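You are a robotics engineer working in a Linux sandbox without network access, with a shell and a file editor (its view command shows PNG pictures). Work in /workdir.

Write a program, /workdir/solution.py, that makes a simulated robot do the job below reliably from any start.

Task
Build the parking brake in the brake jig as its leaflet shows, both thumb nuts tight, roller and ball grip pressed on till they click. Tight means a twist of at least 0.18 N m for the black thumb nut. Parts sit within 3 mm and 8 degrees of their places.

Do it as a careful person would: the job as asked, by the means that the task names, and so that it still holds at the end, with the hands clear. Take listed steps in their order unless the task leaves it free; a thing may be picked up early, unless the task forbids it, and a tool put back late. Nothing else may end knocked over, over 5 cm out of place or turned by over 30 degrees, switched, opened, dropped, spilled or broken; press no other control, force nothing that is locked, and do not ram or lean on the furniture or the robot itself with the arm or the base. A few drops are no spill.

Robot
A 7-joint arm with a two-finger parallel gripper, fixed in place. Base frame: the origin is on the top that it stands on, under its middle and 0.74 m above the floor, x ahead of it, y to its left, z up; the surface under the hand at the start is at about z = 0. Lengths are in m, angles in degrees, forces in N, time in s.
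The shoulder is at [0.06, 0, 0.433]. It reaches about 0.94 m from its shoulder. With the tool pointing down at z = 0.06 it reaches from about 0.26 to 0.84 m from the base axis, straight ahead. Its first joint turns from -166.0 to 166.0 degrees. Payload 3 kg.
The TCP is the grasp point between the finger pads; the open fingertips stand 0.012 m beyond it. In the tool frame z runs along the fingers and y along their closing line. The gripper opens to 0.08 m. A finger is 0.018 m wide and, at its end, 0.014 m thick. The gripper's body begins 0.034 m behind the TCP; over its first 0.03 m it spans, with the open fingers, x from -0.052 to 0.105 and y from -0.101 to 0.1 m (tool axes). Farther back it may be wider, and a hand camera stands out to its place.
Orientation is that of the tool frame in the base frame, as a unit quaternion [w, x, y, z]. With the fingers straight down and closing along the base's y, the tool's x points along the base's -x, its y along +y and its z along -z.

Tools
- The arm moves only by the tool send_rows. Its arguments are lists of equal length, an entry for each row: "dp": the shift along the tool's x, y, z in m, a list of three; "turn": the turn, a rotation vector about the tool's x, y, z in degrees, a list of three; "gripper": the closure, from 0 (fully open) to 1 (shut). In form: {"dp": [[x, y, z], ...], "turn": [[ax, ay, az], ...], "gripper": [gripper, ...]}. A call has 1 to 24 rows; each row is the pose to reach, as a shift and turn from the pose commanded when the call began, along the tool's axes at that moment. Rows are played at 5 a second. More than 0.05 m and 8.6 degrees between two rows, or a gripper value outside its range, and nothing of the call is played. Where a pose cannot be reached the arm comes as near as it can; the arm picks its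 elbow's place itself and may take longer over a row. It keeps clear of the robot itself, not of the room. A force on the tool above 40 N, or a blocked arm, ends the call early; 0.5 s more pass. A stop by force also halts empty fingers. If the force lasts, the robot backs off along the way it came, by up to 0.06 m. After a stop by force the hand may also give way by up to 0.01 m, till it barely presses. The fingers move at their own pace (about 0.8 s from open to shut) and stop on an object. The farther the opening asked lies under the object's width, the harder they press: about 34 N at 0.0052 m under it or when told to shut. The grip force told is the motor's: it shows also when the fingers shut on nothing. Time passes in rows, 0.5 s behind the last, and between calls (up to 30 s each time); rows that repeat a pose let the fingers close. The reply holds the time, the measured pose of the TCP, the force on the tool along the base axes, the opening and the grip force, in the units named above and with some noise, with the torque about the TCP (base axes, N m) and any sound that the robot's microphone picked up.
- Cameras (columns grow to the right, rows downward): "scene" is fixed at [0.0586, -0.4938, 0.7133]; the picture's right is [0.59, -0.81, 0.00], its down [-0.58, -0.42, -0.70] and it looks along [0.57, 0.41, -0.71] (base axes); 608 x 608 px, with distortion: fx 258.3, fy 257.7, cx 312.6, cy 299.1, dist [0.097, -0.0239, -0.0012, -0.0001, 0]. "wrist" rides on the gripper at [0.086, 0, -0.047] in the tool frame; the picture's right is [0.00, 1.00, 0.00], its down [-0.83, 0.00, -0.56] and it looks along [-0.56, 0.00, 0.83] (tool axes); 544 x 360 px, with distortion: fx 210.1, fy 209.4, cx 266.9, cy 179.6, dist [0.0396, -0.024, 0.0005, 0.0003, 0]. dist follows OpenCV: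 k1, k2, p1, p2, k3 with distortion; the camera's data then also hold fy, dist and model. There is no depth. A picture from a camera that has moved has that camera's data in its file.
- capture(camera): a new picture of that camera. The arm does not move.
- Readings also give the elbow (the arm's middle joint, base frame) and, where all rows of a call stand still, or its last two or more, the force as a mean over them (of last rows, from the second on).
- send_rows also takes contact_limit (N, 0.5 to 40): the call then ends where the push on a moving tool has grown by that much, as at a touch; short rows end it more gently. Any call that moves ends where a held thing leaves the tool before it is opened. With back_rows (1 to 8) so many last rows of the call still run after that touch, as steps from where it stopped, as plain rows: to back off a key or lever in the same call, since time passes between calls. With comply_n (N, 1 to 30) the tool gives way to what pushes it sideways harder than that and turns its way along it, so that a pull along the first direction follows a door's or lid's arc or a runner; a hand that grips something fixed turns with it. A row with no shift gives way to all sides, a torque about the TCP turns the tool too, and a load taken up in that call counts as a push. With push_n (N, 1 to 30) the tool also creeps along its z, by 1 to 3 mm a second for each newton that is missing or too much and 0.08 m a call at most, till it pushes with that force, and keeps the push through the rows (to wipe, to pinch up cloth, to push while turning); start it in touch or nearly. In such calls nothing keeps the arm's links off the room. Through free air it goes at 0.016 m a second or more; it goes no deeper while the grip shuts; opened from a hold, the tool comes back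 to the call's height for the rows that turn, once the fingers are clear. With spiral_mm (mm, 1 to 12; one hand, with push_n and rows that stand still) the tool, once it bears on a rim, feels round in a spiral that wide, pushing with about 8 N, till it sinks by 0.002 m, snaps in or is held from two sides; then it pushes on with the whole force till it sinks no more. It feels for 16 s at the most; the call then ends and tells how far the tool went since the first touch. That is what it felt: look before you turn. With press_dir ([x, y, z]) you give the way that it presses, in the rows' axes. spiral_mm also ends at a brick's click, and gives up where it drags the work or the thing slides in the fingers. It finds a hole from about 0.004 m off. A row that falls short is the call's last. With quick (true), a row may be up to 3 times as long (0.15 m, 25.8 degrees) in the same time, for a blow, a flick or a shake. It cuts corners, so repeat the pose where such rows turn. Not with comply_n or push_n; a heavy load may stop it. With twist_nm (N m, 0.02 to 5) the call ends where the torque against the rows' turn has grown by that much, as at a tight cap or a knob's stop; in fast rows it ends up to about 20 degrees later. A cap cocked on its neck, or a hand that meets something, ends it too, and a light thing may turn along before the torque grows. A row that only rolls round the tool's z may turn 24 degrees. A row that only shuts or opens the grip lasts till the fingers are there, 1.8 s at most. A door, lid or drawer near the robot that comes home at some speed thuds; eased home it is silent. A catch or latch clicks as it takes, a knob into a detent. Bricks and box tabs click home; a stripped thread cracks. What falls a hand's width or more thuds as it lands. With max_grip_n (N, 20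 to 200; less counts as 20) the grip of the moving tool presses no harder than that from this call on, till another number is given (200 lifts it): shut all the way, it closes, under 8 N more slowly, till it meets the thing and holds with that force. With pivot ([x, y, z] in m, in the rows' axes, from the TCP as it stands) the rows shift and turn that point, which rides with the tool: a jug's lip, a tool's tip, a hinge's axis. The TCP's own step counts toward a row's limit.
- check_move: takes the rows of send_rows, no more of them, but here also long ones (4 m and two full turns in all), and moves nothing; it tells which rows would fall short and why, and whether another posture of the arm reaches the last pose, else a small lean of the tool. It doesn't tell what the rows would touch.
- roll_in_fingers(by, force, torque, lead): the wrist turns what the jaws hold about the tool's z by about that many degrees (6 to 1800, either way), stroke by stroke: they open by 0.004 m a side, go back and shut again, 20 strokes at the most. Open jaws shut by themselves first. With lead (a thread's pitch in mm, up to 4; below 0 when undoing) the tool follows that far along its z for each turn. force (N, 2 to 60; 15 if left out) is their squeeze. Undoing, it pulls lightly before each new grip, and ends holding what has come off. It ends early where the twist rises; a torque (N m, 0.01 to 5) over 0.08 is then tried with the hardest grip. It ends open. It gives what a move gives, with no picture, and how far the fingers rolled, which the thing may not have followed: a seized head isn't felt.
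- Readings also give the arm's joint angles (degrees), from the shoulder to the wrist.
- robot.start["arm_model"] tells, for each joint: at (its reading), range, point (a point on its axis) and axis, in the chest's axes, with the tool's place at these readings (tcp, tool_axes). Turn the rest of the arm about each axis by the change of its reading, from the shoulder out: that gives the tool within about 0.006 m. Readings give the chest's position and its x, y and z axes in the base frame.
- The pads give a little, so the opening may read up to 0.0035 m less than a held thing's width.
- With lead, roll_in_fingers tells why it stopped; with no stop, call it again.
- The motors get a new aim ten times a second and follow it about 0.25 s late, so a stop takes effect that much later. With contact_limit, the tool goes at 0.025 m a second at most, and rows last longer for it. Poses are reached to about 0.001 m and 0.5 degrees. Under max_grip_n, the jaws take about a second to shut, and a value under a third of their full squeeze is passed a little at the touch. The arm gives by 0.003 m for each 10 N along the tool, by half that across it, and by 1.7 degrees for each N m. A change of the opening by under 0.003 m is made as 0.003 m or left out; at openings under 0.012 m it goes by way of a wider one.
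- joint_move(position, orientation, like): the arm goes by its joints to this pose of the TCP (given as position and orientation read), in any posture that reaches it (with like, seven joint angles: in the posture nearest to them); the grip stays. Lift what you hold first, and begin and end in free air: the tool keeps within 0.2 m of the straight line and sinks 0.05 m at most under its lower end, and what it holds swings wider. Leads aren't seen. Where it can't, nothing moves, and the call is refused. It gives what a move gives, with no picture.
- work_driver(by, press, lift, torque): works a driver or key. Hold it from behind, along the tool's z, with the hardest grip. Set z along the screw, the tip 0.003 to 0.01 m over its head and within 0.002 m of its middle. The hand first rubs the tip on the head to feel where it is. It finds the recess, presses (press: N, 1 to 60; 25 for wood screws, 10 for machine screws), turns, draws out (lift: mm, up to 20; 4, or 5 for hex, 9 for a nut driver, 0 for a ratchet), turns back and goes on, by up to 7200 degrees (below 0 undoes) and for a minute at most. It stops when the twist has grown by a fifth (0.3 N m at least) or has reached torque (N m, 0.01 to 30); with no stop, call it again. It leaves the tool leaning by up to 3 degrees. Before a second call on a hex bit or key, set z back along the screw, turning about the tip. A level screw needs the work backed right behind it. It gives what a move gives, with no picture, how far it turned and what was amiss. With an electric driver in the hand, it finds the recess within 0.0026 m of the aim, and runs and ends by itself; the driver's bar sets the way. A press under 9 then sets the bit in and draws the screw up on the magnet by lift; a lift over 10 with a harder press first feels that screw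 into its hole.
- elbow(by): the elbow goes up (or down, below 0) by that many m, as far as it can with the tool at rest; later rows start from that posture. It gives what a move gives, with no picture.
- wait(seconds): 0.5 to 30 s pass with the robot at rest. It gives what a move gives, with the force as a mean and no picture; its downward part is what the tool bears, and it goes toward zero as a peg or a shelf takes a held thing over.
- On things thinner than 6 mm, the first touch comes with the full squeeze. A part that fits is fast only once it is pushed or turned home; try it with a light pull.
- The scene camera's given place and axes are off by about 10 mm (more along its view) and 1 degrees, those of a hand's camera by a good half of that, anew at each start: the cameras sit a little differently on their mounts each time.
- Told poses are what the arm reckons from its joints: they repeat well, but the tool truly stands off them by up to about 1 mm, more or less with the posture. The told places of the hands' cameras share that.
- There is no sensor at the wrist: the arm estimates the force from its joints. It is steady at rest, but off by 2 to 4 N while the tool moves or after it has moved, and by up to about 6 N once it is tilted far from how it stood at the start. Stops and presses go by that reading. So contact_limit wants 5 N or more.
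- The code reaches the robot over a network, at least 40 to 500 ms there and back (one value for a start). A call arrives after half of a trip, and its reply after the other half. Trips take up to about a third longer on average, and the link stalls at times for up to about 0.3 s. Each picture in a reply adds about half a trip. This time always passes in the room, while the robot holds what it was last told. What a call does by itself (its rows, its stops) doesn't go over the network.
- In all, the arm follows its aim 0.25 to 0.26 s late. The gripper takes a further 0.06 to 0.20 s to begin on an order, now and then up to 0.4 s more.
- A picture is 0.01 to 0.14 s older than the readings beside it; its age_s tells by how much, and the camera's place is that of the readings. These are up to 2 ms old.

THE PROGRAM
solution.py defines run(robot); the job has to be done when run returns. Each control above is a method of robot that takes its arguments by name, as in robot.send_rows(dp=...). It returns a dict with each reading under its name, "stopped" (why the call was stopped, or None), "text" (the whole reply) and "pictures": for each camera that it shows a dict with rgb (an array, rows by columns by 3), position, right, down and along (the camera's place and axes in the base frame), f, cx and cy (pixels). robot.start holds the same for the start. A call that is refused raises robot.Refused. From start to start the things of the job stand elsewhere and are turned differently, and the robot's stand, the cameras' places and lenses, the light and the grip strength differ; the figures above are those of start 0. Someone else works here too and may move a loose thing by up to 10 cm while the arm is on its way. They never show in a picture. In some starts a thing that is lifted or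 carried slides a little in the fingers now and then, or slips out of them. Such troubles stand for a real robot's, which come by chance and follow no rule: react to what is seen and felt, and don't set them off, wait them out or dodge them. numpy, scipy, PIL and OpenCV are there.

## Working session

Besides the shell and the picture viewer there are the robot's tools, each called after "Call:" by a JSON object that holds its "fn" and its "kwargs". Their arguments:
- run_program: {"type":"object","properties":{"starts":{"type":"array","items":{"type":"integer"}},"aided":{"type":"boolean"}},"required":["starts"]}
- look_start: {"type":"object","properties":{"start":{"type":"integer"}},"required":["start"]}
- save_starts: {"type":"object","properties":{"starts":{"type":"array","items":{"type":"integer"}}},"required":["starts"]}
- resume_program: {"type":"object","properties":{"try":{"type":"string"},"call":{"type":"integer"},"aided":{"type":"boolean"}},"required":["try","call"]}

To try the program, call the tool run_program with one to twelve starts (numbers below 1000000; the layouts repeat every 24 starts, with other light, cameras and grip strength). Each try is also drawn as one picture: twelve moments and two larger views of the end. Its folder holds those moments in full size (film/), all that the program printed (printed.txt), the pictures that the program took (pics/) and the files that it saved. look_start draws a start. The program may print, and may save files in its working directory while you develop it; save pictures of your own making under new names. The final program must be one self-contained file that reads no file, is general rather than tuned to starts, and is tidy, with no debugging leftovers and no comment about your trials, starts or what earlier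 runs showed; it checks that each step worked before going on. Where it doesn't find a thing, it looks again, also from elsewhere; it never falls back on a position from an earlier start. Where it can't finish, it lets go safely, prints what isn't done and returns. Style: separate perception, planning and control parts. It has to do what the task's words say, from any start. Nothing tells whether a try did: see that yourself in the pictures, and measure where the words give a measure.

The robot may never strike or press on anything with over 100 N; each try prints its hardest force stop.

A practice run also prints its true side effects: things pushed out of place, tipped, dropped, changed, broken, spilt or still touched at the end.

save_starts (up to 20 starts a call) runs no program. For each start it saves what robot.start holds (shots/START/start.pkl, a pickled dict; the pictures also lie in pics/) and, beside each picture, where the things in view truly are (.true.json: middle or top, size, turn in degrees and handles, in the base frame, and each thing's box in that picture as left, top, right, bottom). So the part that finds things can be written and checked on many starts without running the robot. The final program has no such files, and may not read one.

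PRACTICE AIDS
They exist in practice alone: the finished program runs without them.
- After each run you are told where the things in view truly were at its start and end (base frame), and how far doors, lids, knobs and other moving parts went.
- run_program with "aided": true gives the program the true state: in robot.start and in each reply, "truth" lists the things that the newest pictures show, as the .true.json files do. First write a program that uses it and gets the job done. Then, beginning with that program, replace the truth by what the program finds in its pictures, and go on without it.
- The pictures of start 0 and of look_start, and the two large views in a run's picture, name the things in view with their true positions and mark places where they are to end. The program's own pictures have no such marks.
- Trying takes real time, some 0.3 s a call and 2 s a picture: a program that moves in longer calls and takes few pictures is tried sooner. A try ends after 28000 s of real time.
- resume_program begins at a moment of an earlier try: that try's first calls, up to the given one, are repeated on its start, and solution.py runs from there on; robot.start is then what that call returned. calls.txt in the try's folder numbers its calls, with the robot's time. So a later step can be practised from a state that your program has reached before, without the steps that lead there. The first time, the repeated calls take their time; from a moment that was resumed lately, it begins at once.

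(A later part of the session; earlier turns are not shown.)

```bash
cd /workdir; cat src/a_geometry.py src/b_shapes.py
```

```text
"""Builds the parking brake in the brake jig, as its leaflet shows.

Lengths are in metres (shapes are written in millimetres), angles in degrees, and poses are 4 x 4 matrices.
The file has these parts: geometry, shapes, perception, planning, control and the job itself.
"""
import itertools
from functools import cached_property

import cv2
import numpy as np
from scipy.spatial import ConvexHull, cKDTree
from scipy.spatial.transform import Rotation

MM = 1e-3
EX, EY, EZ = np.eye(3)


class Trouble(Exception):
    """A step did not go as planned."""


# ======================================================================================================================
# Geometry
# ======================================================================================================================

def unit(v):
    v = np.asarray(v, float)
    return v / np.maximum(np.linalg.norm(v, axis=-1, keepdims=True), 1e-12)


def turn(axis, degrees):
    return Rotation.from_rotvec(np.radians(degrees) * unit(axis)).as_matrix()


def turn_vector(rotation):
    return Rotation.from_matrix(rotation).as_rotvec(degrees=True)


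def angle_between(a, b):
    return np.degrees(np.arccos(np.clip(np.dot(unit(a), unit(b)), -1, 1)))


def align(a, b):
    """The smallest rotation that takes direction a to direction b."""
    axis = np.cross(a, b)
    if np.linalg.norm(axis) < 1e-9:
        axis = np.cross(a, EX if abs(unit(a)[0]) < 0.9 else EY)
    return turn(axis, angle_between(a, b))


def pose(position=(0, 0, 0), rotation=np.eye(3)):
    result = np.eye(4)
    result[:3, :3], result[:3, 3] = rotation, position
    return result


def flat_pose(x, y, z, yaw=0.0):
    return pose((x, y, z), turn(EZ, yaw))


def yaw_of(frame):
    return np.degrees(np.arctan2(frame[1, 0], frame[0, 0]))


def inverse(frame):
    return pose(-frame[:3, :3].T @ frame[:3, 3], frame[:3, :3].T)


def apply(frame, points):
    return np.asarray(points) @ frame[:3, :3].T + frame[:3, 3]


def shifted(frames, by):
    frames = np.array(frames, float)
    frames[..., :3, 3] += by
    return frames


def nudged(frame, step, centre):
    """The frame after a shift step[:3] and a turn step[3:] (radians) about centre."""
    rotation = Rotation.from_rotvec(step[3:]).as_matrix()
    return pose(centre + step[:3] + rotation @ (frame[:3, 3] - centre), rotation @ frame[:3, :3])


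def blend(a, b, share):
    rotation = Rotation.from_rotvec(turn_vector(b[:3, :3] @ a[:3, :3].T) * share, degrees=True).as_matrix()
    return pose(a[:3, 3] + share * (b[:3, 3] - a[:3, 3]), rotation @ a[:3, :3])


def apart(a, b):
    """Distance and angle between two poses."""
    return np.linalg.norm(a[:3, 3] - b[:3, 3]), np.linalg.norm(turn_vector(b[:3, :3] @ a[:3, :3].T))


class Grid:
    """Cubic cells that fill a box."""

    def __init__(self, low, high, cell):
        self.low, self.cell = low.astype(np.float32), np.float32(cell)
        self.points = np.stack(np.meshgrid(*[np.arange(a, b, cell) for a, b in zip(low, high)], indexing='ij'), -1)
        self.shape = self.points.shape[:3]

    def cells(self, points):
        """Indices of the cells nearest to the points."""
        return tuple(np.clip(((points[..., k] - self.low[k]) / self.cell + 0.5).astype(np.int32), 0, self.shape[k] - 1)
                     for k in range(3))


class Solid:
    """A convex solid, the hull of some points (mm). A bore only lends its rims to the outline of its body."""

    def __init__(self, points, material, bore=False):
        hull = ConvexHull(np.asarray(points, float) * MM)
        self.material, self.bore = material, bore
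        self.corners = hull.points[hull.vertices]
        self.planes = np.unique(np.round(hull.equations, 7), axis=0)
        self.triangles = hull.points[hull.simplices]
        self.centre = (self.corners.min(0) + self.corners.max(0)) / 2
        self.radius = np.linalg.norm(self.corners - self.centre, axis=1).max()
        self.large = self.radius > 0.1
        face, side = np.nonzero(hull.neighbors > np.arange(len(hull.neighbors))[:, None])
        normals = np.stack([hull.equations[face, :3], hull.equations[hull.neighbors[face, side], :3]], 1)
        ends = np.stack([self.triangles[face, (side + 1) % 3], self.triangles[face, (side + 2) % 3]], 1)
        bent = np.sum(normals[:, 0] * normals[:, 1], 1) < 0.99999
        self.edge_ends, self.edge_normals = ends[bent], normals[bent]

    def distance(self, points):
        """Negative inside; outside, never more than the true distance."""
        return (points @ self.planes[:, :3].T + self.planes[:, 3]).max(-1)

    def blocks(self, points, rays):
        """Which of the rays from the points pass through the solid."""
        outside = points @ self.planes[:, :3].T + self.planes[:, 3] + 0.1 * MM
        rate = rays @ self.planes[:, :3].T
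        cross = -outside / np.where(np.abs(rate) < 1e-12, 1e-12, rate)
        return np.maximum(np.where(rate < 0, cross, 0).max(1), 0) < np.where(rate >= 0, cross, 1).min(1)

    def surface(self, spacing):
        """Points all over the solid, about spacing apart; of a large solid, along its edges only."""
        if self.large:
            spacing = self.radius / 25
            return np.vstack([np.linspace(a, b, 2 + int(np.linalg.norm(b - a) / spacing)) for a, b in self.edge_ends])
        points = [self.corners]
        for a, b, c in self.triangles:
            steps = int(np.ceil(max(np.linalg.norm(b - a), np.linalg.norm(c - a), np.linalg.norm(c - b)) / spacing))
            i, j = np.triu_indices(steps + 1)
            points.append(a + np.outer(i, b - a) / steps + np.outer(j - i, c - a) / steps)
        points = np.vstack(points)
        return points[np.unique(np.floor(points / spacing), axis=0, return_index=True)[1]]


def ring(x, y, z, radius):
    sides = 16 if radius < 2.5 or radius > 30 else 24 if radius < 7 else 36
    angles = np.arange(sides) * 2 * np.pi / sides
    radius *= 1 + (np.pi / sides) ** 2 / 3
    return np.c_[x + radius * np.cos(angles), y + radius * np.sin(angles), np.full(sides, z)]


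def slab(discs, bottom, top, material):
    """An upright plate whose outline is the hull of discs (x, y, radius)."""
    return Solid(np.vstack([ring(x, y, z, radius) for x, y, radius in discs for z in (bottom, top)]), material)


def pin(x, y, radius, bottom, top, material, taper=0.0, tip=0.0):
    """An upright cylinder whose radius shrinks by taper over the last tip of its length."""
    rings = [(bottom, radius), (top - tip, radius), (top, radius - taper)]
    return Solid(np.vstack([ring(x, y, z, r) for z, r in rings]), material)


def bore(x, y, radius, bottom, top, material):
    return Solid(np.vstack([ring(x, y, z, radius) for z in (bottom, top)]), material, bore=True)


def box(xs, ys, zs, material=None):
    return Solid(list(itertools.product(xs, ys, zs)), material)


def sphere(z, radius, material):
    angles = np.radians(np.arange(-84, 85, 12))
    rings = [ring(0, 0, z + radius * np.sin(a), radius * np.cos(a) * 1.002) for a in angles]
    return Solid(np.vstack(rings), material)


class Body:
    """A rigid thing made of solids, with samples of its edges (for sight) and of its surface (for clearance). The
    steep faces of a shiny one mirror the bench, and so don't show."""

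    def __init__(self, solids, edge_step=1.2 * MM, surface_step=2.5 * MM, shiny=False):
        self.solids, self.shiny = [solid for solid in solids if not solid.bore], shiny
        self.corners = np.vstack([solid.corners for solid in self.solids])
        self.centre = (self.corners.min(0) + self.corners.max(0)) / 2
        self.radius = np.linalg.norm(self.corners - self.centre, axis=1).max()
        self.solid_centres = np.array([solid.centre for solid in self.solids])
        self.solid_radii = np.array([solid.radius for solid in self.solids])
        self.surface = np.vstack([solid.surface(surface_step) for solid in self.solids])
        samples = [self._edge_samples(solid, edge_step) for solid in solids]
        self.edge_points, self.edge_tangents, self.edge_normals, self.edge_lengths = map(np.concatenate, zip(*samples))
        self.edge_solid = np.concatenate([np.full(len(s[0]), k) for k, s in enumerate(samples)])
        self.edge_is_rim = np.array([solid.bore for solid in solids])[self.edge_solid]
        self.edge_material = np.array([solid.material or '' for solid in solids])[self.edge_solid]
        self.edge_is_sharp = np.sum(self.edge_normals[:, 0] * self.edge_normals[:, 1], 1) < 0.65

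    def _edge_samples(self, solid, step):
        along = solid.edge_ends[:, 1] - solid.edge_ends[:, 0]
        lengths = np.linalg.norm(along, axis=1)
        counts = np.maximum(1, np.round(lengths / step)).astype(int)
        edge = np.repeat(np.arange(len(counts)), counts)
        share = (np.concatenate([np.arange(n) for n in counts]) + 0.5) / counts[edge]
        points, normals = solid.edge_ends[edge, 0] + share[:, None] * along[edge], solid.edge_normals[edge]
        keep = np.ones(len(points), bool)
        if solid.bore:
            keep = np.abs(normals[:, :, 2]).max(1) > 0.99
        else:
            lean = 0.05 * MM * unit(normals[:, 0] - normals[:, 1])
            for other in self.solids:
                if other is not solid:
                    covered = [other.distance(points + sign * lean) < 0 for sign in (1, -1)]
                    keep &= ~(covered[0] | covered[1]) if other.material == solid.material else ~(
                        covered[0] & covered[1])
        return points[keep], unit(along)[edge][keep], normals[keep], (lengths / counts)[edge][keep]

    def distance(self, points):
        return np.min([solid.distance(points) for solid in self.solids], axis=0)

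    def may_block(self, points, eye):
        rays = eye - points
        share = np.clip(np.sum((self.centre - points) * rays, 1) / np.sum(rays * rays, 1), 0, 1)
        return np.linalg.norm(points + share[:, None] * rays - self.centre, axis=1).min() < self.radius

    def blocks(self, points, eye):
        """Which of the points the body hides from the eye."""
        rays = eye - points
        offsets = self.solid_centres[:, None] - points
        share = np.clip(np.sum(offsets * rays, 2) / np.sum(rays * rays, 1), 0, 1)
        near = np.linalg.norm(share[..., None] * rays - offsets, axis=2) < self.solid_radii[:, None]
        hidden = np.zeros(len(points), bool)
        for solid, rows in zip(self.solids, near):
            if rows.any():
                hidden[rows] |= solid.blocks(points[rows], rays[rows])
        return hidden

    def outline(self, eye, up, most):
        """Every so-manieth of the edge samples that show from the eye, which of them lie on the silhouette, the way
        out across them, and the stride."""
        facing = np.einsum('nij,nj->ni', self.edge_normals, eye - self.edge_points) > 0
        cap_shows = np.any(facing & (np.abs(self.edge_normals[:, :, 2]) > 0.99), axis=1)
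        dull = self.shiny & facing & (self.edge_normals @ up < 0.4) & (np.abs(self.edge_tangents @ up) < 0.7)[:, None]
        facing &= ~dull
        contour = (facing[:, 0] != facing[:, 1]) & ~self.edge_is_rim
        index = np.flatnonzero(np.where(self.edge_is_rim, cap_shows, contour | (facing.all(1) & self.edge_is_sharp)))
        stride = 1 + len(index) // most
        index = index[::stride]
        index = index[~self.blocks(self.edge_points[index], eye)]
        points, contour, dull, rim = self.edge_points[index], contour[index], dull[index], self.edge_is_rim[index]
        outward = np.sum(self.edge_normals[index] * (dull | ~dull.any(1, keepdims=True))[..., None], 1)
        outward[rim] *= (-1, -1, 0)
        across = unit(np.cross(points - eye, self.edge_tangents[index]))
        beside = points + 1 * MM * across * np.sign(np.sum(across * outward, 1))[:, None]
        if len(self.solids) > 1 and self.radius < 0.1:
            contour &= dull.any(1) | ~self.blocks(2 * beside - eye, eye)
        return index, contour, outward, stride


# ======================================================================================================================
# Shapes (mm). A part's z is up when it is built in; the jig's x runs along its label and its y towards the leaflet.
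# ======================================================================================================================

STUD_PITCH, LINK_PITCH = 56, 46.6
JIG_PLATE = box((-97.7, 97.7), (-86.7, 86.7), (0, 14), 'green')
JIG = Body(
    [JIG_PLATE, box((-70.4, 0.3), (-71.3, -58.5), (13.9, 14.15), 'grey')]
    + [pin(x, y, 4.9, 14, 23.2, 'grey', 1.65, 3.3) for x, y in
       ((-26.3, -1.7), (-8, -14.5), (2, 24.5), (36, -14.5), (67.5, 5))]
    + [pin(x, y, 4.05, 14, 33.4, 'grey', 1.55, 3.1) for x, y in
       ((-72.05, 40.75), (-54.35, 61.9), (44.5, -54.5), (71.6, -49.75))]
    + [pin(x, y, 8.1, 14, 25, 'grey') for x, y in ((-80.8, 66.2), (60.5, -65.8))]
    + [pin(x, y, 5.1, 14, 14.8, 'black') for x in (-89, 89) for y in (-78, 78)], edge_step=1.6 * MM)

BOARD_PLATE = box((-94.5, 94.5), (-114.5, 114.5), (0, 10), 'wood')
FIRST_BOARD = Body(
    [BOARD_PLATE] + [box((x - 4, x + 4), (y - 16, y + 16), (10, 18), 'wood') for x, y in
                     ((-63.5, 88), (36, 88), (-49.5, 23), (8, 23))]
    + [pin(66, y, r, 10, top, 'grey') for y in (-32, -87) for r, top in ((6, 18), (3, 23))], edge_step=3 * MM)
SECOND_BOARD = Body(
    [BOARD_PLATE] + [box((x - 4, x + 4), ys, (10, 18), 'wood') for x in (16, 44) for ys in ((-42.5, 12), (-108, -76))]
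    + [pin(x, y, r, 10, top, 'grey') for x, y, foot in
       ((-65, 88, 6), (-5, 88, 6), (62, 85, 6), (-68, 28, 9), (-67.5, -33, 6), (-67.5, -89, 6))
       for r, top in ((foot, 18), (3, 23))], edge_step=3 * MM)
LEAFLET = Body([Solid([(x, y, z) for x in (-210, 210) for y, z in ((0, 0), (0, 3), (150, 265), (193, 0))], 'grey')],
               edge_step=5 * MM, surface_step=0.02)

# The bench's fixtures and the wall, in the jig's frame, and the robot's own stand, in the base frame.
FIXTURES = Body([box((250, 668), (142, 520), (0, 104)), box((-547, -333), (158, 432), (0, 14)),
                 box((-550, -326), (171, 206), (0, 212)), box((-528, -352), (206, 375), (0, 105)),
                 box((-900, -600), (-100, 520), (0, 270)),
                 box((468, 700), (-112, 132), (0, 30)), box((490, 700), (-112, 132), (0, 95)),
                 box((-900, 900), (515, 600), (0, 1500))], edge_step=0.5, surface_step=0.04)
STAND = Body([box((-200, 151), (-133, 219), (72, 104)), pin(0, 0, 130, 0, 72, None), pin(-140, 205, 45, 104, 1200, None),
              pin(60, 0, 78, 104, 250, None, 20, 90), box((-90, 60), (-95, 95), (104, 200)),
              pin(60, 0, 62, 250, 520, None)], edge_step=0.5, surface_step=0.02)

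# The hand, in the tool frame. The finger is the one on the +y side, shut.
PALM = Body([Solid([(sx * x, sy * y, z) for sx in (-1, 1) for sy in (-1, 1)
                    for x, y, z in ((19, 94, -34), (22, 102, -42), (24, 104, -78), (32, 100, -105), (32, 45, -126))], None),
             box((-52, 30), (-18, 18), (-110, -46)),
             Solid([(x, y, z) for y in (-16, 16) for x, z in
                    ((72, -66), (99, -50), (116, -72), (90, -90), (30, -110), (30, -95))], None)],
            edge_step=0.05, surface_step=9 * MM)
FINGER = Body([box((-9, 9), (0, 14.5), (-6, 12)),
               Solid([(sx * x, y, z) for sx in (-1, 1) for x, y, z in
                      ((9, 0, -6), (9, 15, -3), (10.5, 26, -24), (10.5, 26, -36), (10.5, 2, -36))], None)],
              edge_step=1.2 * MM, surface_step=4 * MM)
CAMERA = pose((0.0857, 0, -0.0477), turn(EY, -34.2) @ turn(EZ, 90))
DOWN = np.diag([-1.0, 1.0, -1.0])


def fingers(tool, gap):
    return [(FINGER, tool @ flat_pose(0, side * gap / 2, 0, 90 - 90 * side)) for side in (1, -1)]


def bores(xs, radius, top, material):
    return [bore(x, 0, radius, 0, top, material) for x in xs]


MOUNT = Body([slab([(0, 0, 14), (STUD_PITCH, 0, 14)], 0, 7.6, 'black'), box((30.1, 61.9), (0, 49.9), (0, 7.6), 'black'),
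              box((30.1, 61.9), (14.2, 49.9), (7.6, 33.5), 'black')]
             + [pin(x, 0, 3.9, 7.6, 36, 'black') for x in (0, STUD_PITCH)]
             + [pin(x, 0, 3.95, 36, 49.8, 'grey', 0.9, 3) for x in (0, STUD_PITCH)])
BUSH = Body([pin(0, 0, 10, 0, 3, 'orange'), pin(0, 0, 5.9, 3, 13.6, 'orange')] + bores([0], 4.1, 13.6, 'orange'),
            shiny=True)
LEVER = Body([pin(0, 0, 12, 0, 9.8, 'blue'), slab([(28, 0, 9), (-95, 0, 9)], 0, 9.8, 'blue'),
              pin(28, 0, 2.5, 9.8, 20.5, 'grey', 0.5, 1), pin(-95, 0, 3.55, 9.8, 24, 'grey', 0.5, 1)]
             + bores([0], 6.35, 9.8, 'blue'))
SHOE_ARM = Body([pin(0, 0, 12, 0, 9.8, 'grey'), slab([(0, 0, 9), (72, 0, 9)], 0, 9.8, 'grey'),
                 pin(40, 0, 2.5, 9.8, 20.5, 'grey', 0.5, 1), pin(72, 0, 4.9, 9.8, 46, 'grey', 0.5, 1)]
                + bores([0], 6.35, 9.8, 'grey'), shiny=True)
LINK = Body([slab([(0, 0, 8), (LINK_PITCH, 0, 8)], 0, 6.8, 'orange')] + bores([0, LINK_PITCH], 3.3, 6.8, 'orange'))
COLLAR = Body([pin(0, 0, 8.9, 0, 10.7, 'grey')] + bores([0], 4.1, 10.7, 'grey'))
COVER = Body([slab([(0, 0, 13), (STUD_PITCH, 0, 13), (STUD_PITCH / 2, -18, 11)], 0, 5.7, 'grey')]
             + bores([0, STUD_PITCH], 4.3, 5.7, 'grey'), shiny=True)
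NUT = Body([pin(0, 0, 12.8, 6, 15.3, 'black'), pin(0, 0, 7.8, 0, 6, 'black')] + bores([0], 4.2, 15.3, 'black'))
ROLLER = Body([pin(0, 0, 11, 0, 45.5, 'black')])
BALL = Body([sphere(21.1, 15.7, 'red'), pin(0, 0, 9, 0, 12, 'red')])


class Kind:
    """A sort of part: its body, its main colour, how it mostly rests, and points within it and on its skin."""

    def __init__(self, name, body, material, rest=np.eye(3), round_=False, flips=()):
        self.name, self.body, self.material, self.rest, self.round = name, body, material, rest, round_
        self.flips = [np.eye(4)] + [nudged(np.eye(4), np.r_[0, 0, 0, np.pi * axis], body.centre) for axis in flips]
        self.grid = Grid(body.corners.min(0) - 4 * MM, body.corners.max(0) + 5 * MM, 1 * MM)
        self.skin = body.surface[::1 + len(body.surface) // 60]
        points = np.random.default_rng(0).permutation(self.grid.points.reshape(-1, 3))[:8000]
        depth = np.min([solid.distance(points) for solid in body.solids if solid.material == material], axis=0)
        self.inside = points[np.abs(depth + 1.5 * MM) < 0.9 * MM][:80]

    @cached_property
    def distances(self):
        return np.stack([self.body.distance(layer) for layer in self.grid.points]).astype(np.float32)

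    def likenesses(self, frame):
        """The poses in which the part is just as it is in this one."""
        frames = frame @ np.array(self.flips)
        if not self.round:
            return frames
        return np.array([frame @ flat_pose(0, 0, 0, np.degrees(np.arctan2(frame[2, 1], frame[2, 0])) + spin)
                         for frame in frames for spin in range(0, 360, 15)])

    def likeness_near(self, frame, other):
        """The likeness of a pose that is turned least from another pose."""
        frame = min(self.likenesses(frame), key=lambda likeness: apart(likeness, other)[1])
        return pose(frame[:3, 3], align(other[:3, 2], frame[:3, 2]) @ other[:3, :3]) if self.round else frame


class Furnishing:
    """A sort of thing that stands level, with points just inside and just outside of its main colour."""
    round = False

    def __init__(self, name, body, material, probes):
        self.name, self.body, self.material, (self.inside, self.outside) = name, body, material, probes


def frame_of_points(xs, ys, z, inset):
    """Points along a rectangle, drawn in by inset (mm)."""
    xs, ys = (np.linspace(low + inset, high - inset, 9) for low, high in (xs, ys))
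    return np.array([(x, y, z) for x in xs for y in ys if x in xs[[0, -1]] or y in ys[[0, -1]]]) * MM


def plate_probes(half_x, half_y, top, blanks=()):
    xs, ys = (-half_x, half_x), (-half_y, half_y)
    return (np.vstack([frame_of_points(xs, ys, top, inset) for inset in (5, 22)]),
            np.vstack([frame_of_points(xs, ys, top, -7), np.reshape(blanks, (-1, 3)) * MM]))


def leaflet_probes():
    def border(inset):
        sides = [(side * (210 - inset), 0.492 * up, 0.87 * up) for side in (-1, 1) for up in range(10, 130, 15)]
        return np.array(sides + [(x, 0.7 * inset, max(0, 1.2 * inset)) for x in range(-200, 201, 20)]) * MM
    return np.vstack([border(6), border(20)]), border(-12)


ON_ITS_SIDE = turn(EY, 90)
KINDS = {kind.name: kind for kind in (
    Furnishing('jig', JIG, 'green', plate_probes(97.7, 86.7, 14, [(x, -65, 14) for x in range(-67, 0, 6)])),
    Furnishing('first board', FIRST_BOARD, 'wood', plate_probes(94.5, 114.5, 10)),
    Furnishing('second board', SECOND_BOARD, 'wood', plate_probes(94.5, 114.5, 10)),
    Furnishing('leaflet', LEAFLET, 'grey', leaflet_probes()),
    Kind('mount', MOUNT, 'black'), Kind('bush', BUSH, 'orange', round_=True), Kind('lever', LEVER, 'blue'),
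    Kind('shoe arm', SHOE_ARM, 'grey'), Kind('link', LINK, 'orange', flips=(EX, EY, EZ)),
    Kind('collar', COLLAR, 'grey', round_=True, flips=(EY,)), Kind('cover', COVER, 'grey', flips=(EY,)),
    Kind('thumb nut', NUT, 'black', round_=True),
    Kind('roller', ROLLER, 'black', ON_ITS_SIDE, True), Kind('ball grip', BALL, 'red', ON_ITS_SIDE, True))}
```

```bash
cd /workdir; cat src/c1_views.py src/c2_search.py
```

```text
# ======================================================================================================================
# Perception: pictures, colours and edges
# ======================================================================================================================

def ramp(value, none, full):
    return np.clip((value - none) / (full - none), 0, 1)


def bench_colour(rgb):
    """The colour of the blue-grey bench, against which all other colours are judged."""
    pixels = cv2.GaussianBlur(rgb.astype(np.float32), (0, 0), 1.5)[::2, ::2].reshape(-1, 3) + 4
    blueness = np.log(pixels[:, 2] / pixels[:, 0])
    plain = (np.abs(np.log(pixels[:, 1] ** 2 / (pixels[:, 0] * pixels[:, 2]))) < 0.25) & (pixels[:, 1] > 35)
    counts, edges = np.histogram(blueness[plain], 120, (-0.3, 0.9))
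    counts = np.convolve(counts, np.ones(5), 'same')
    bluest = np.flatnonzero(counts > 0.25 * counts.max())[-1]
    peak = edges[max(0, bluest - 8) + counts[max(0, bluest - 8):].argmax()]
    return np.median(pixels[plain & (np.abs(blueness - peak) < 0.04)], 0)


# How much a pixel looks like each material, from its blueness, greenness and lightness (logarithms; bench = 0).
MATERIALS = {
    'bench': lambda b, g, v: ramp(np.abs(b), 0.16, 0.08) * ramp(np.abs(g), 0.12, 0.06),
    'wood': lambda b, g, v: ramp(np.abs(b + 0.7), 0.3, 0.16) * ramp(np.abs(g - 0.05), 0.14, 0.08),
    'green': lambda b, g, v: ramp(g, 0.07, 0.15) * ramp(np.abs(b + 0.13), 0.4, 0.25),
    'blue': lambda b, g, v: ramp(b, 0.15, 0.4) * ramp(g, 0.25, 0.1),
    'red': lambda b, g, v: ramp(g - 0.1 * b, -0.03, -0.15) * ramp(b, -0.4, -0.7),
    'orange': lambda b, g, v: ramp(b, -0.9, -1.2) * ramp(g - 0.1 * b, -0.15, -0.03),
    'black': lambda b, g, v: ramp(np.abs(b + 0.25) - 0.4 * ramp(v, -0.8, -1.7), 0.24, 0.13)
    * ramp(g - 0.2 * ramp(v, -1.6, -2.6), 0.13, 0.06) * ramp(v, 0.3, -0.2),
    'grey': lambda b, g, v: ramp(np.abs(b + 0.29), 0.23, 0.13) * ramp(np.abs(g), 0.12, 0.06) * ramp(v, -1.1, -0.7)}


class View:
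    """One picture with its camera."""

    def __init__(self, picture, bench, mounting=np.eye(4)):
        self.rgb, self.bench = picture['rgb'], bench
        axes = Rotation.from_matrix(np.c_[picture['right'], picture['down'], picture['along']]).as_matrix()
        self.told = pose(picture['position'], axes)
        self.pose, self.tool = self.told @ mounting, self.told @ inverse(CAMERA)
        self.focal = np.array([picture['f'], picture['fy']])
        self.centre = np.array([picture['cx'], picture['cy']]) - 0.5
        self.distortion = np.array(picture['dist'], float)
        self.image = cv2.GaussianBlur(self.rgb.astype(np.float32), (0, 0), 0.6)
        self.hand = []
        self._likeness = {}

    @property
    def eye(self):
        return self.pose[:3, 3]

    def likeness(self, material):
        if material not in self._likeness:
            logs = np.log((self.image + 4) / self.bench.astype(np.float32))
            blueness, greenness = logs[..., 2] - logs[..., 0], logs[..., 1] - (logs[..., 0] + logs[..., 2]) / 2
            self._likeness[material] = MATERIALS[material](blueness, greenness, logs.mean(2)).astype(np.float32)
        return self._likeness[material]

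    def project(self, points):
        """Pixels of points, and which of them lie inside the picture."""
        local = apply(inverse(self.pose), points)
        flat = local[..., :2] / np.maximum(local[..., 2:], 5 * MM)
        x, y = flat[..., 0], flat[..., 1]
        k1, k2, p1, p2, k3 = self.distortion
        r2 = np.minimum(x * x + y * y, 3.0)
        bent = flat * (1 + r2 * (k1 + r2 * (k2 + r2 * k3)))[..., None]
        bent += np.stack([2 * p1 * x * y + p2 * (r2 + 2 * x * x), p1 * (r2 + 2 * y * y) + 2 * p2 * x * y], -1)
        pixels = bent * self.focal + self.centre
        size = np.array(self.rgb.shape[1::-1])
        return pixels, (local[..., 2] > 0.02) & np.all((pixels > 3) & (pixels < size - 4), -1)

    def pixel_rates(self, points):
        """How the pixels of points move with them (n x 2 x 3)."""
        local = apply(inverse(self.pose), points)
        rates = self.pose[:3, :2].T[None] - (local[:, :2] / local[:, 2:])[:, :, None] * self.pose[:3, 2]
        return rates * (self.focal / local[:, 2:])[:, :, None]

    def sees(self, points, others=()):
        """Which points lie in the picture and are hidden neither by the fingers nor by the other things."""
        shown = self.project(points)[1]
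        for body, frame in itertools.chain(self.hand, others):
            back = inverse(frame)
            if shown.any() and body.may_block(apply(back, points), apply(back, self.eye)):
                shown[shown] = ~body.blocks(apply(back, points[shown]), apply(back, self.eye))
        return shown


def sample(image, pixels):
    """Image values at a grid of pixels."""
    return cv2.remap(image, pixels.astype(np.float32), None, cv2.INTER_LINEAR, borderMode=cv2.BORDER_REPLICATE)


class Outline:
    """The edges that a body shows in one view, to be matched with the picture's edges."""

    def __init__(self, view, body, frame, others=(), most=400):
        index, contour, outward, stride = body.outline(apply(inverse(frame), view.eye), frame[2, :3], most)
        shown = view.sees(apply(frame, body.edge_points[index]), others)
        self.shown = body.edge_lengths[index] @ shown / body.edge_lengths[index].sum()
        self.view, self.contour, self.outward, index = view, contour[shown], outward[shown], index[shown]
        self.points, self.tangents = body.edge_points[index], body.edge_tangents[index]
        self.materials, self.rim = body.edge_material[index], body.edge_is_rim[index]
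        self.lengths = body.edge_lengths[index] * stride

    def match(self, frame, reach):
        """Per sample: its place, its pixel rate across the edge, the offset to the edge seen, a weight, its length."""
        if not len(self.points):
            return np.zeros((0, 3)), np.zeros((0, 3)), np.zeros(0), np.zeros(0), np.zeros(0)
        view, points = self.view, apply(frame, self.points)
        pixels, rates = view.project(points)[0], view.pixel_rates(points)
        along = np.einsum('nij,nj->ni', rates, self.tangents @ frame[:3, :3].T)
        lengths, along = np.linalg.norm(along, axis=1) * self.lengths, unit(along)
        across = np.c_[along[:, 1], -along[:, 0]]
        across *= np.where(np.einsum('ni,nij,nj->n', across, rates, self.outward @ frame[:3, :3].T) < 0, -1, 1)[:, None]
        steps = np.arange(-np.ceil(5 * reach) - 4, np.ceil(5 * reach) + 7) * 0.5
        grid = pixels[:, None] + steps[:, None] * across[:, None]
        colours = sample(view.image, grid + 0.6 * along[:, None]) + sample(view.image, grid - 0.6 * along[:, None])
        contrast = np.linalg.norm(colours[:, 2:] - colours[:, :-2], axis=2)[:, 2:-4] * (50 / view.bench[1])
        likeness = np.zeros(grid.shape[:2], np.float32)
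        for material in set(self.materials):
            rows = self.materials == material
            likeness[rows] = sample(view.likeness(material), grid[rows])
        inside, outside, steps = likeness[:, :-8], likeness[:, 8:], steps[3:-5]
        fits = np.where(self.contour[:, None], inside * (1 - 0.7 * outside), 0.35 * np.maximum(inside, outside)) + 0.02
        before, middle, after = contrast[:, :-2], contrast[:, 1:-1], contrast[:, 2:]
        strength = ((middle > before) & (middle >= after)) * fits[:, 1:-1] * middle ** 2 / (middle ** 2 + 7 ** 2)
        best = np.arange(len(points)), (strength * np.exp(-0.5 * (steps[1:-1] / reach) ** 2)).argmax(1)
        bend = np.minimum(before[best] - 2 * middle[best] + after[best], -1e-6)
        offsets = steps[1:-1][best[1]] + np.clip(0.25 * (before[best] - after[best]) / bend, -0.3, 0.3)
        weights = lengths * strength[best] / (1 + (offsets / (0.8 * reach)) ** 2)
        return points, np.einsum('ni,nij->nj', across, rates), offsets, weights, lengths


def motion_rates(points, rates, centre):
    """How the samples' offsets change with a shift of their body and its turn about centre."""
    return np.c_[rates, np.cross(points - centre, rates)]


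class Fit:
    """The rigid motion that lays the edges of a group of (body, pose) on the pictures' edges.

    slack tells how far the group may shift along the axes and turn about them (m, radians), and play how far each
    view may be off sideways. Outlines may also swell by a fraction of a pixel, so that a thing's apparent size doesn't
    count for more than it can. share is the part of the edges that the pictures bear out, and shown the number
    of whole outlines that this rests on."""

    def __init__(self, group, views, others=(), slack=(0.01,) * 3 + (0.4,) * 3, reaches=(3, 2, 2, 1.5, 1, 1),
                 axes=np.eye(3), centre=None, play=0.7 * MM, most=300):
        self.group, self.views, self.others, self.most = group, views, list(others), most
        self.centre = apply(group[0][1], group[0][0].centre) if centre is None else centre
        basis = np.eye(7 + 2 * len(views))
        basis[:3, :3] = basis[3:6, 3:6] = axes
        self.stiffness = basis @ np.diag(1 / np.square([*slack, 0.15] + [play, play] * len(views))) @ basis.T
        self.motion, self.moved, self.outlines, self.drawn_at = np.eye(4), np.zeros(len(basis)), [], None
        for reach in reaches:
            self._step(reach)
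        self.pose = self.motion @ group[0][1]
        sums = sum((np.array([weights.sum(), lengths @ np.where(outline.contour, 1, 0.35), outline.shown / len(group)])
                    for _, outline, (*_, weights, lengths) in self._matches(1.2)), np.zeros(3))
        self.share, self.shown = sums[0] / max(sums[1], 1e-9), sums[2]

    def _matches(self, reach):
        now = self.motion @ pose(self.centre)
        if self.drawn_at is None or apart(now, self.drawn_at)[0] > 2 * MM or apart(now, self.drawn_at)[1] > 2:
            things, self.drawn_at = [(body, self.motion @ frame) for body, frame in self.group], now
            self.outlines = [[Outline(view, *thing, things[:k] + things[k + 1:] + self.others, self.most)
                              for k, thing in enumerate(things)] for view in self.views]
        for k, view in enumerate(self.views):
            own = slice(7 + 2 * k, 9 + 2 * k)
            motion = shifted(self.motion, view.pose[:3, :2] @ self.moved[own])
            for outline, (_, frame) in zip(self.outlines[k], self.group):
                yield own, outline, outline.match(motion @ frame, reach)

    def _step(self, reach):
        centre = apply(self.motion, self.centre)
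        normal, pull = self.stiffness.copy(), -self.stiffness @ self.moved
        for own, outline, (points, rates, offsets, weights, _) in self._matches(reach):
            jacobian = np.zeros((len(points), len(pull)))
            jacobian[:, :7] = np.c_[motion_rates(points, rates, centre), outline.contour | outline.rim]
            jacobian[:, own] = rates @ outline.view.pose[:3, :2]
            normal += jacobian.T @ (jacobian * weights[:, None]) / reach
            pull += jacobian.T @ (weights * (offsets - jacobian[:, 6] * self.moved[6])) / reach
        step = np.linalg.solve(normal, pull)
        self.motion, self.moved = nudged(self.motion, step[:6], centre), self.moved + step


def calibrate(views, jig, mounting, reaches):
    """The jig's pose and the true seat of the hand camera (as a change of its told pose), from views of the jig."""
    count, moved = len(views), np.zeros(12 + 6 * len(views))
    for reach in reaches:
        play = np.array([0.4 * MM] * 3 + [0.001] * 3) * (1 if reach < 1.6 else 2 * reach)
        slack = np.r_[[0.008] * 3, [0.02] * 3, 0.02, 0.02, 0.3 * MM, 0.002, 0.002, 0.2, np.tile(play, count)]
        normal, pull = np.diag(slack ** -2), -moved * slack ** -2
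        for k, view in enumerate(views):
            own = slice(12 + 6 * k, 18 + 6 * k)
            view.pose = nudged(view.told @ mounting, moved[own], jig[:3, 3])
            points, rates, offsets, weights, _ = Outline(view, JIG, jig).match(jig, reach)
            jacobian = np.zeros((len(points), len(moved)))
            jacobian[:, :6] = -motion_rates(points, rates, view.eye) @ np.kron(np.eye(2), view.pose[:3, :3])
            jacobian[:, 6:12] = motion_rates(points, rates, jig[:3, 3])
            jacobian[:, own] = -jacobian[:, 6:12]
            normal += jacobian.T @ (jacobian * weights[:, None])
            pull += jacobian.T @ (weights * offsets)
        step = np.linalg.solve(normal, pull)
        moved += step
        mounting, jig = mounting @ nudged(np.eye(4), step[:6], np.zeros(3)), nudged(jig, step[6:12], jig[:3, 3])
    for view in views:
        view.pose = view.told @ mounting
    return jig, mounting


# ======================================================================================================================
# Perception: finding things
# ======================================================================================================================

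FLAT_SLACK = (0.01, 0.01, 1e-6, 1e-6, 1e-6, 0.1)


def near_things(things, point, reach):
    return [(body, frame) for body, frame in things
            if np.linalg.norm(apply(frame, body.centre) - point) < body.radius + reach]


def open_pixels(view, things):
    """A mask of the pixels that none of the solids (solid, pose) covers."""
    mask = np.ones(view.rgb.shape[:2], np.uint8)
    for solid, frame in things + [(solid, frame) for body, frame in view.hand for solid in body.solids]:
        corners = apply(frame, solid.surface(0) if solid.large else solid.corners)
        corners = corners[(corners - view.eye) @ view.pose[:3, 2] > 0.02]
        if len(corners) > 2:
            hull = cv2.convexHull(np.round(view.project(corners)[0]).astype(np.int32))
            cv2.fillConvexPoly(mask, hull, 0)
            cv2.polylines(mask, [hull], True, 0, 2)
    return mask


class Evidence:
    """From 0 to 1: how well several views agree that points lie in something of one material."""

    def __init__(self, views, material, known=()):
        alike = [(solid, frame) for body, frame in known for solid in body.solids
                 if solid.material in (material, None) or body is LEAFLET]
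        self.layers = [(view, np.dstack([np.log(0.1 + 0.9 * view.likeness(material)), np.ones(view.rgb.shape[:2])])
                        .astype(np.float32) * open_pixels(view, alike)[..., None]) for view in views]

    def __call__(self, points):
        total = np.zeros(points.shape[:-1] + (2,), np.float32)
        for view, layer in self.layers:
            pixels, shown = view.project(points)
            total += shown[..., None] * sample(layer, pixels)
        return np.exp(total[..., 0] / np.maximum(total[..., 1], 1)) * (total[..., 1] > min(2, len(self.layers)) - 0.5)


class Volume(Grid):
    """The evidence for a material in the cells round a place, and the room that known things take up there."""
    HEIGHT = 0.085

    def __init__(self, views, material, known, middle, half, cell):
        super().__init__(np.r_[middle[:2] - half, -1.5 * cell], np.r_[middle[:2] + half, self.HEIGHT], cell)
        self.depth = self.points[..., 2].copy()
        for body, frame in known:
            for solid in body.solids:
                corners = (apply(frame, solid.corners) - self.low) / cell
                cells = tuple(slice(max(0, int(low) - 2), max(0, int(high) + 4))
                              for low, high in zip(corners.min(0), corners.max(0)))
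                self.depth[cells] = np.minimum(self.depth[cells], solid.distance(apply(inverse(frame), self.points[cells])))
        self.evidence = Evidence(views, material)(self.points.reshape(self.shape[0], -1, 3)).reshape(self.shape)
        self.evidence[self.depth < 0] = -0.3
        self.tops = np.where(self.depth < cell, self.points[..., 2] - np.maximum(self.depth, 0), 0).max(2)

    def clearance(self, points):
        """How far sets of points are above what could bear them."""
        return (points[..., 2] - self.tops[self.cells(points)[:2]]).min(-1)

    def rays(self, views, count, steps=7):
        """For some pixels that show the material, points along their rays where the other views allow it."""
        points, rays = self.points[(self.evidence > 0.55) & (self.depth > 1.5 * MM)], [np.zeros((0, steps, 3))]
        for view in views if len(points) else ():
            pixels, ranges = view.project(points)[0], np.linalg.norm(points - view.eye, axis=1)
            bins = np.floor(pixels / (1.3 * self.cell * view.focal / ranges.mean())) @ (1, 1e4)
            order = np.lexsort((ranges, bins))
            _, first, sizes = np.unique(bins[order], return_index=True, return_counts=True)
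            rays.append(points[order[first[:, None] + (np.outer(sizes - 1, np.linspace(0, 1, steps)) + 0.5).astype(int)]])
        rays = np.concatenate(rays)
        return rays[np.random.default_rng(1).permutation(len(rays))[:count]]


def placed(points, centres, rotations):
    return centres[:, None] + points @ rotations.transpose(0, 2, 1)


def climb(kind, rate, centres, rotations, spread, rounds, brood):
    """Better and better poses, bred from the best of those given; the best distinct ones with their rates."""
    random, marks = np.random.default_rng(1), np.eye(3)[2:] if kind.round else np.eye(3)[::2]
    for count in range(rounds):
        rates = np.concatenate([rate(centres[k:k + 1000], rotations[k:k + 1000]) for k in range(0, len(centres), 1000)])
        traits = np.c_[centres / 0.01, (marks @ rotations.transpose(0, 2, 1)).reshape(len(rates), -1) / 0.5]
        best, rest = [], np.argsort(-rates)[:2000]
        while len(rest) and len(best) < max(6, 40 * 0.7 ** count):
            best.append(rest[0])
            rest = rest[np.linalg.norm(traits[rest] - traits[rest[0]], axis=1) > 1]
        if count == rounds - 1:
            return [(rates[k], pose(centres[k] - rotations[k] @ kind.body.centre, rotations[k])) for k in best]
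        parents = np.resize(best, brood)
        steps = random.normal(size=(brood, 6)) * spread * 0.75 ** count
        steps[:len(best)] = 0
        centres = centres[parents] + steps[:, :3]
        rotations = Rotation.from_rotvec(steps[:, 3:]).as_matrix() @ rotations[parents]


def find_flat(kind, views, known, frame, xs, ys, yaws, tries=1500):
    """A thing that stands level in a region of the frame's plane, with its score."""
    def rate(centres, rotations):
        inside, outside = (evidence(placed(probes - kind.body.centre, centres, rotations)).mean(1)
                           for probes in (kind.inside, kind.outside))
        return inside - outside

    evidence = Evidence(views, kind.material, known)
    x, y, yaw = np.random.default_rng(1).uniform(*np.transpose([xs, ys, yaws]), (tries, 3)).T
    rotations = frame[:3, :3] @ Rotation.from_rotvec(np.outer(yaw, EZ), degrees=True).as_matrix()
    centres = apply(frame, np.c_[x, y, 0 * x]) + rotations @ kind.body.centre
    return climb(kind, rate, centres, rotations, (0.012, 0.012, 0, 0, 0, 0.08), 8, 300)[0]


def find_seeds(kind, views, known, frame, xs, ys, count):
    """The likeliest places of a part in a region of the frame's plane, with their scores."""
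    cell = max(2 * MM, np.sqrt(np.ptp(xs) * np.ptp(ys) / 40000))
    grid = np.stack(np.meshgrid(np.arange(*xs, cell), np.arange(*ys, cell)), -1)
    points = np.stack([apply(frame, np.dstack([grid, np.full(grid.shape[:2], z * MM)])) for z in (5, 12, 20, 28, 36)])
    levels = Evidence(views, kind.material, known)(points.reshape(-1, grid.shape[1], 3)) ** 2
    size, seeds = min(kind.body.radius / 2.2, 0.014) / cell, []
    levels = np.stack([cv2.GaussianBlur(level, (0, 0), size) - 0.7 * cv2.GaussianBlur(level, (0, 0), 3 * size)
                       for level in levels.reshape(points.shape[:3])])
    levels[:, STAND.distance(points[0] * (1, 1, 0) + 0.09 * EZ) < 0] = 0
    while len(seeds) < count and levels.max() > 0.06:
        seeds.append((levels.max(), points[np.unravel_index(levels.argmax(), levels.shape)]))
        levels[:, np.linalg.norm(points[0, ..., :2] - seeds[-1][1][:2], axis=2) < 0.8 * kind.body.radius + 0.006] = 0
    return seeds


def best_views(views, known, point, count):
    """Views that show the point from close by and from directions well apart."""
    around = point + 0.012 * np.array([EX, -EX, EY, -EY, EZ])
    large = [(body, frame) for body, frame in known if body in (STAND, FIXTURES, LEAFLET)]
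    rest, chosen = [view for view in views if view.sees(around, large).all()], []
    while rest and len(chosen) < count:
        chosen.append(min(rest, key=lambda view: np.linalg.norm(view.eye - point) * (
            1 + ramp(angle_between(point - view.eye, view.pose[:3, 2]), 30, 60)
            + sum(ramp(angle_between(view.eye - point, other.eye - point), 25, 0) for other in chosen))))
        rest.remove(chosen[-1])
    return chosen


class Sighting:
    """A part's pose fitted to the edges. Its worth is mostly the fit's share, and a little its being a usual pose."""

    def __init__(self, kind, frame, views, known, level=False):
        centre = apply(frame, kind.body.centre)
        if level:
            frame = nudged(frame, np.r_[0, 0, 0, np.radians(turn_vector(align(frame[:3, 2], EZ)))], centre)
        fit = Fit([(kind.body, frame)], views, near_things(known, centre, 0.1),
                  (0.005,) * 3 + ((1e-6, 1e-6, 0.2) if level else (0.2,) * 3), most=200)
        sunk = -apply(fit.pose, kind.body.corners)[:, 2].min()
        self.pose = fit.pose
        self.worth = fit.share * min(1, fit.shown) * ramp(sunk, 8 * MM, 2 * MM) * (1.07 if level else 1)


def settle(kind, frame, views, known):
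    """A free fit of a part and, if it lies nearly level, a level one."""
    free = Sighting(kind, frame, views, known)
    nearly_level = angle_between(free.pose[:3, 2], EZ) * kind.body.radius < 0.5
    return [free, Sighting(kind, free.pose, views, known, True)] if nearly_level else [free]


class PoseSearch:
    """Finds the pose of a part round a seed: first one that lies within what the views show of its colour and covers
    that, then one that fits the edges as well."""

    def __init__(self, kind, views, known, seed):
        self.kind, self.known, self.seed, self.random = kind, known, seed, np.random.default_rng(1)
        self.views, radius = best_views(views, known, seed, 5), kind.body.radius
        self.volume = Volume(self.views, kind.material, near_things(known, seed, 2 * radius + 0.02), seed,
                             1.8 * radius + 0.008, np.clip(radius / 18, 1.2 * MM, 2.2 * MM))
        self.rays = self.volume.rays(self.views, 200)

    def fill(self, centres, rotations):
        kind, volume = self.kind, self.volume
        inside, skin = (placed(probes - kind.body.centre, centres, rotations) for probes in (kind.inside, kind.skin))
        lean = np.abs(np.arccos(np.clip(rotations[:, 2, 2], -1, 1)) - np.arccos(kind.rest[2, 2]))
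        return (volume.evidence[volume.cells(inside)].mean(1) - 0.1 * ramp(volume.clearance(skin), 1 * MM, 8 * MM)
                - 0.06 * ramp(lean, 0, 0.8))

    def rate(self, centres, rotations):
        local = (self.rays.reshape(-1, 3) - centres[:, None]).astype(np.float32) @ rotations.astype(np.float32)
        misses = self.kind.distances[self.kind.grid.cells(local + self.kind.body.centre.astype(np.float32))]
        cover = ramp(misses.reshape(len(centres), len(self.rays), -1).min(2), 3 * MM, 0).mean(1)
        return (self.fill(centres, rotations) + cover) / 2

    def rough_poses(self, leans, tries):
        """Good poses with their rates, bred from ones that lean from the part's rest by about so many radians."""
        kind, volume, random = self.kind, self.volume, self.random
        odds = np.maximum(volume.evidence, 0.01) ** 4 * (np.linalg.norm(volume.points - self.seed, axis=-1) < 0.02)
        anchors = volume.points.reshape(-1, 3)[random.choice(odds.size, tries, p=odds.ravel() / odds.sum())]
        spins = Rotation.from_rotvec(np.outer(random.uniform(0, 2 * np.pi, tries), EZ))
        tilts = Rotation.from_rotvec(random.normal(size=(tries, 3)) * np.resize(leans, tries)[:, None])
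        rotations = (spins * tilts).as_matrix() @ kind.rest
        starts = kind.inside[random.integers(len(kind.inside), size=tries)] - kind.body.centre
        centres = anchors - np.einsum('nij,nj->ni', rotations, starts)
        kept, swing = np.argsort(-self.fill(centres, rotations))[:tries // 8], min(0.25, 0.004 / kind.body.radius + 0.06)
        spread = (0.003,) * 3 + (min(swing, max(leans)),) * 2 + (swing,)
        return climb(kind, self.rate, centres[kept], rotations[kept], spread, 9, tries // 30)

    def judged(self, frame):
        sightings = settle(self.kind, frame, self.views[:4], self.known)
        for sighting in sightings:
            where = apply(sighting.pose, self.kind.body.centre)[None], sighting.pose[None, :3, :3]
            sighting.score = sighting.worth * self.fill(*where)[0]
            sighting.merit = sighting.worth * max(0, self.rate(*where)[0]) ** 2
        return sightings

    def best(self, *guesses):
        """The best sighting, or None. Poses that are likely already can be given as guesses."""
        if len(self.views) < 2 or len(self.rays) < 20:
            return None
        found = self.rough_poses([0], 6000)[:2] + self.rough_poses([0.1, 0.3, 1.5], 24000)
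        good = [frame for rate, frame in found if rate >= max(rate for rate, _ in found) - 0.12]
        sightings = [sighting for frame in good + list(guesses) for sighting in self.judged(frame)]
        for _ in range(6):
            best = max(sightings, key=lambda sighting: sighting.merit)
            step = self.random.normal(size=6) * ((1.5 * MM,) * 3 + (min(0.2, 0.003 / self.kind.body.radius + 0.06),) * 3)
            if best.worth > 0.1:
                sightings += self.judged(nudged(best.pose, step, apply(best.pose, self.kind.body.centre)))
        return max(sightings, key=lambda sighting: sighting.merit)
```

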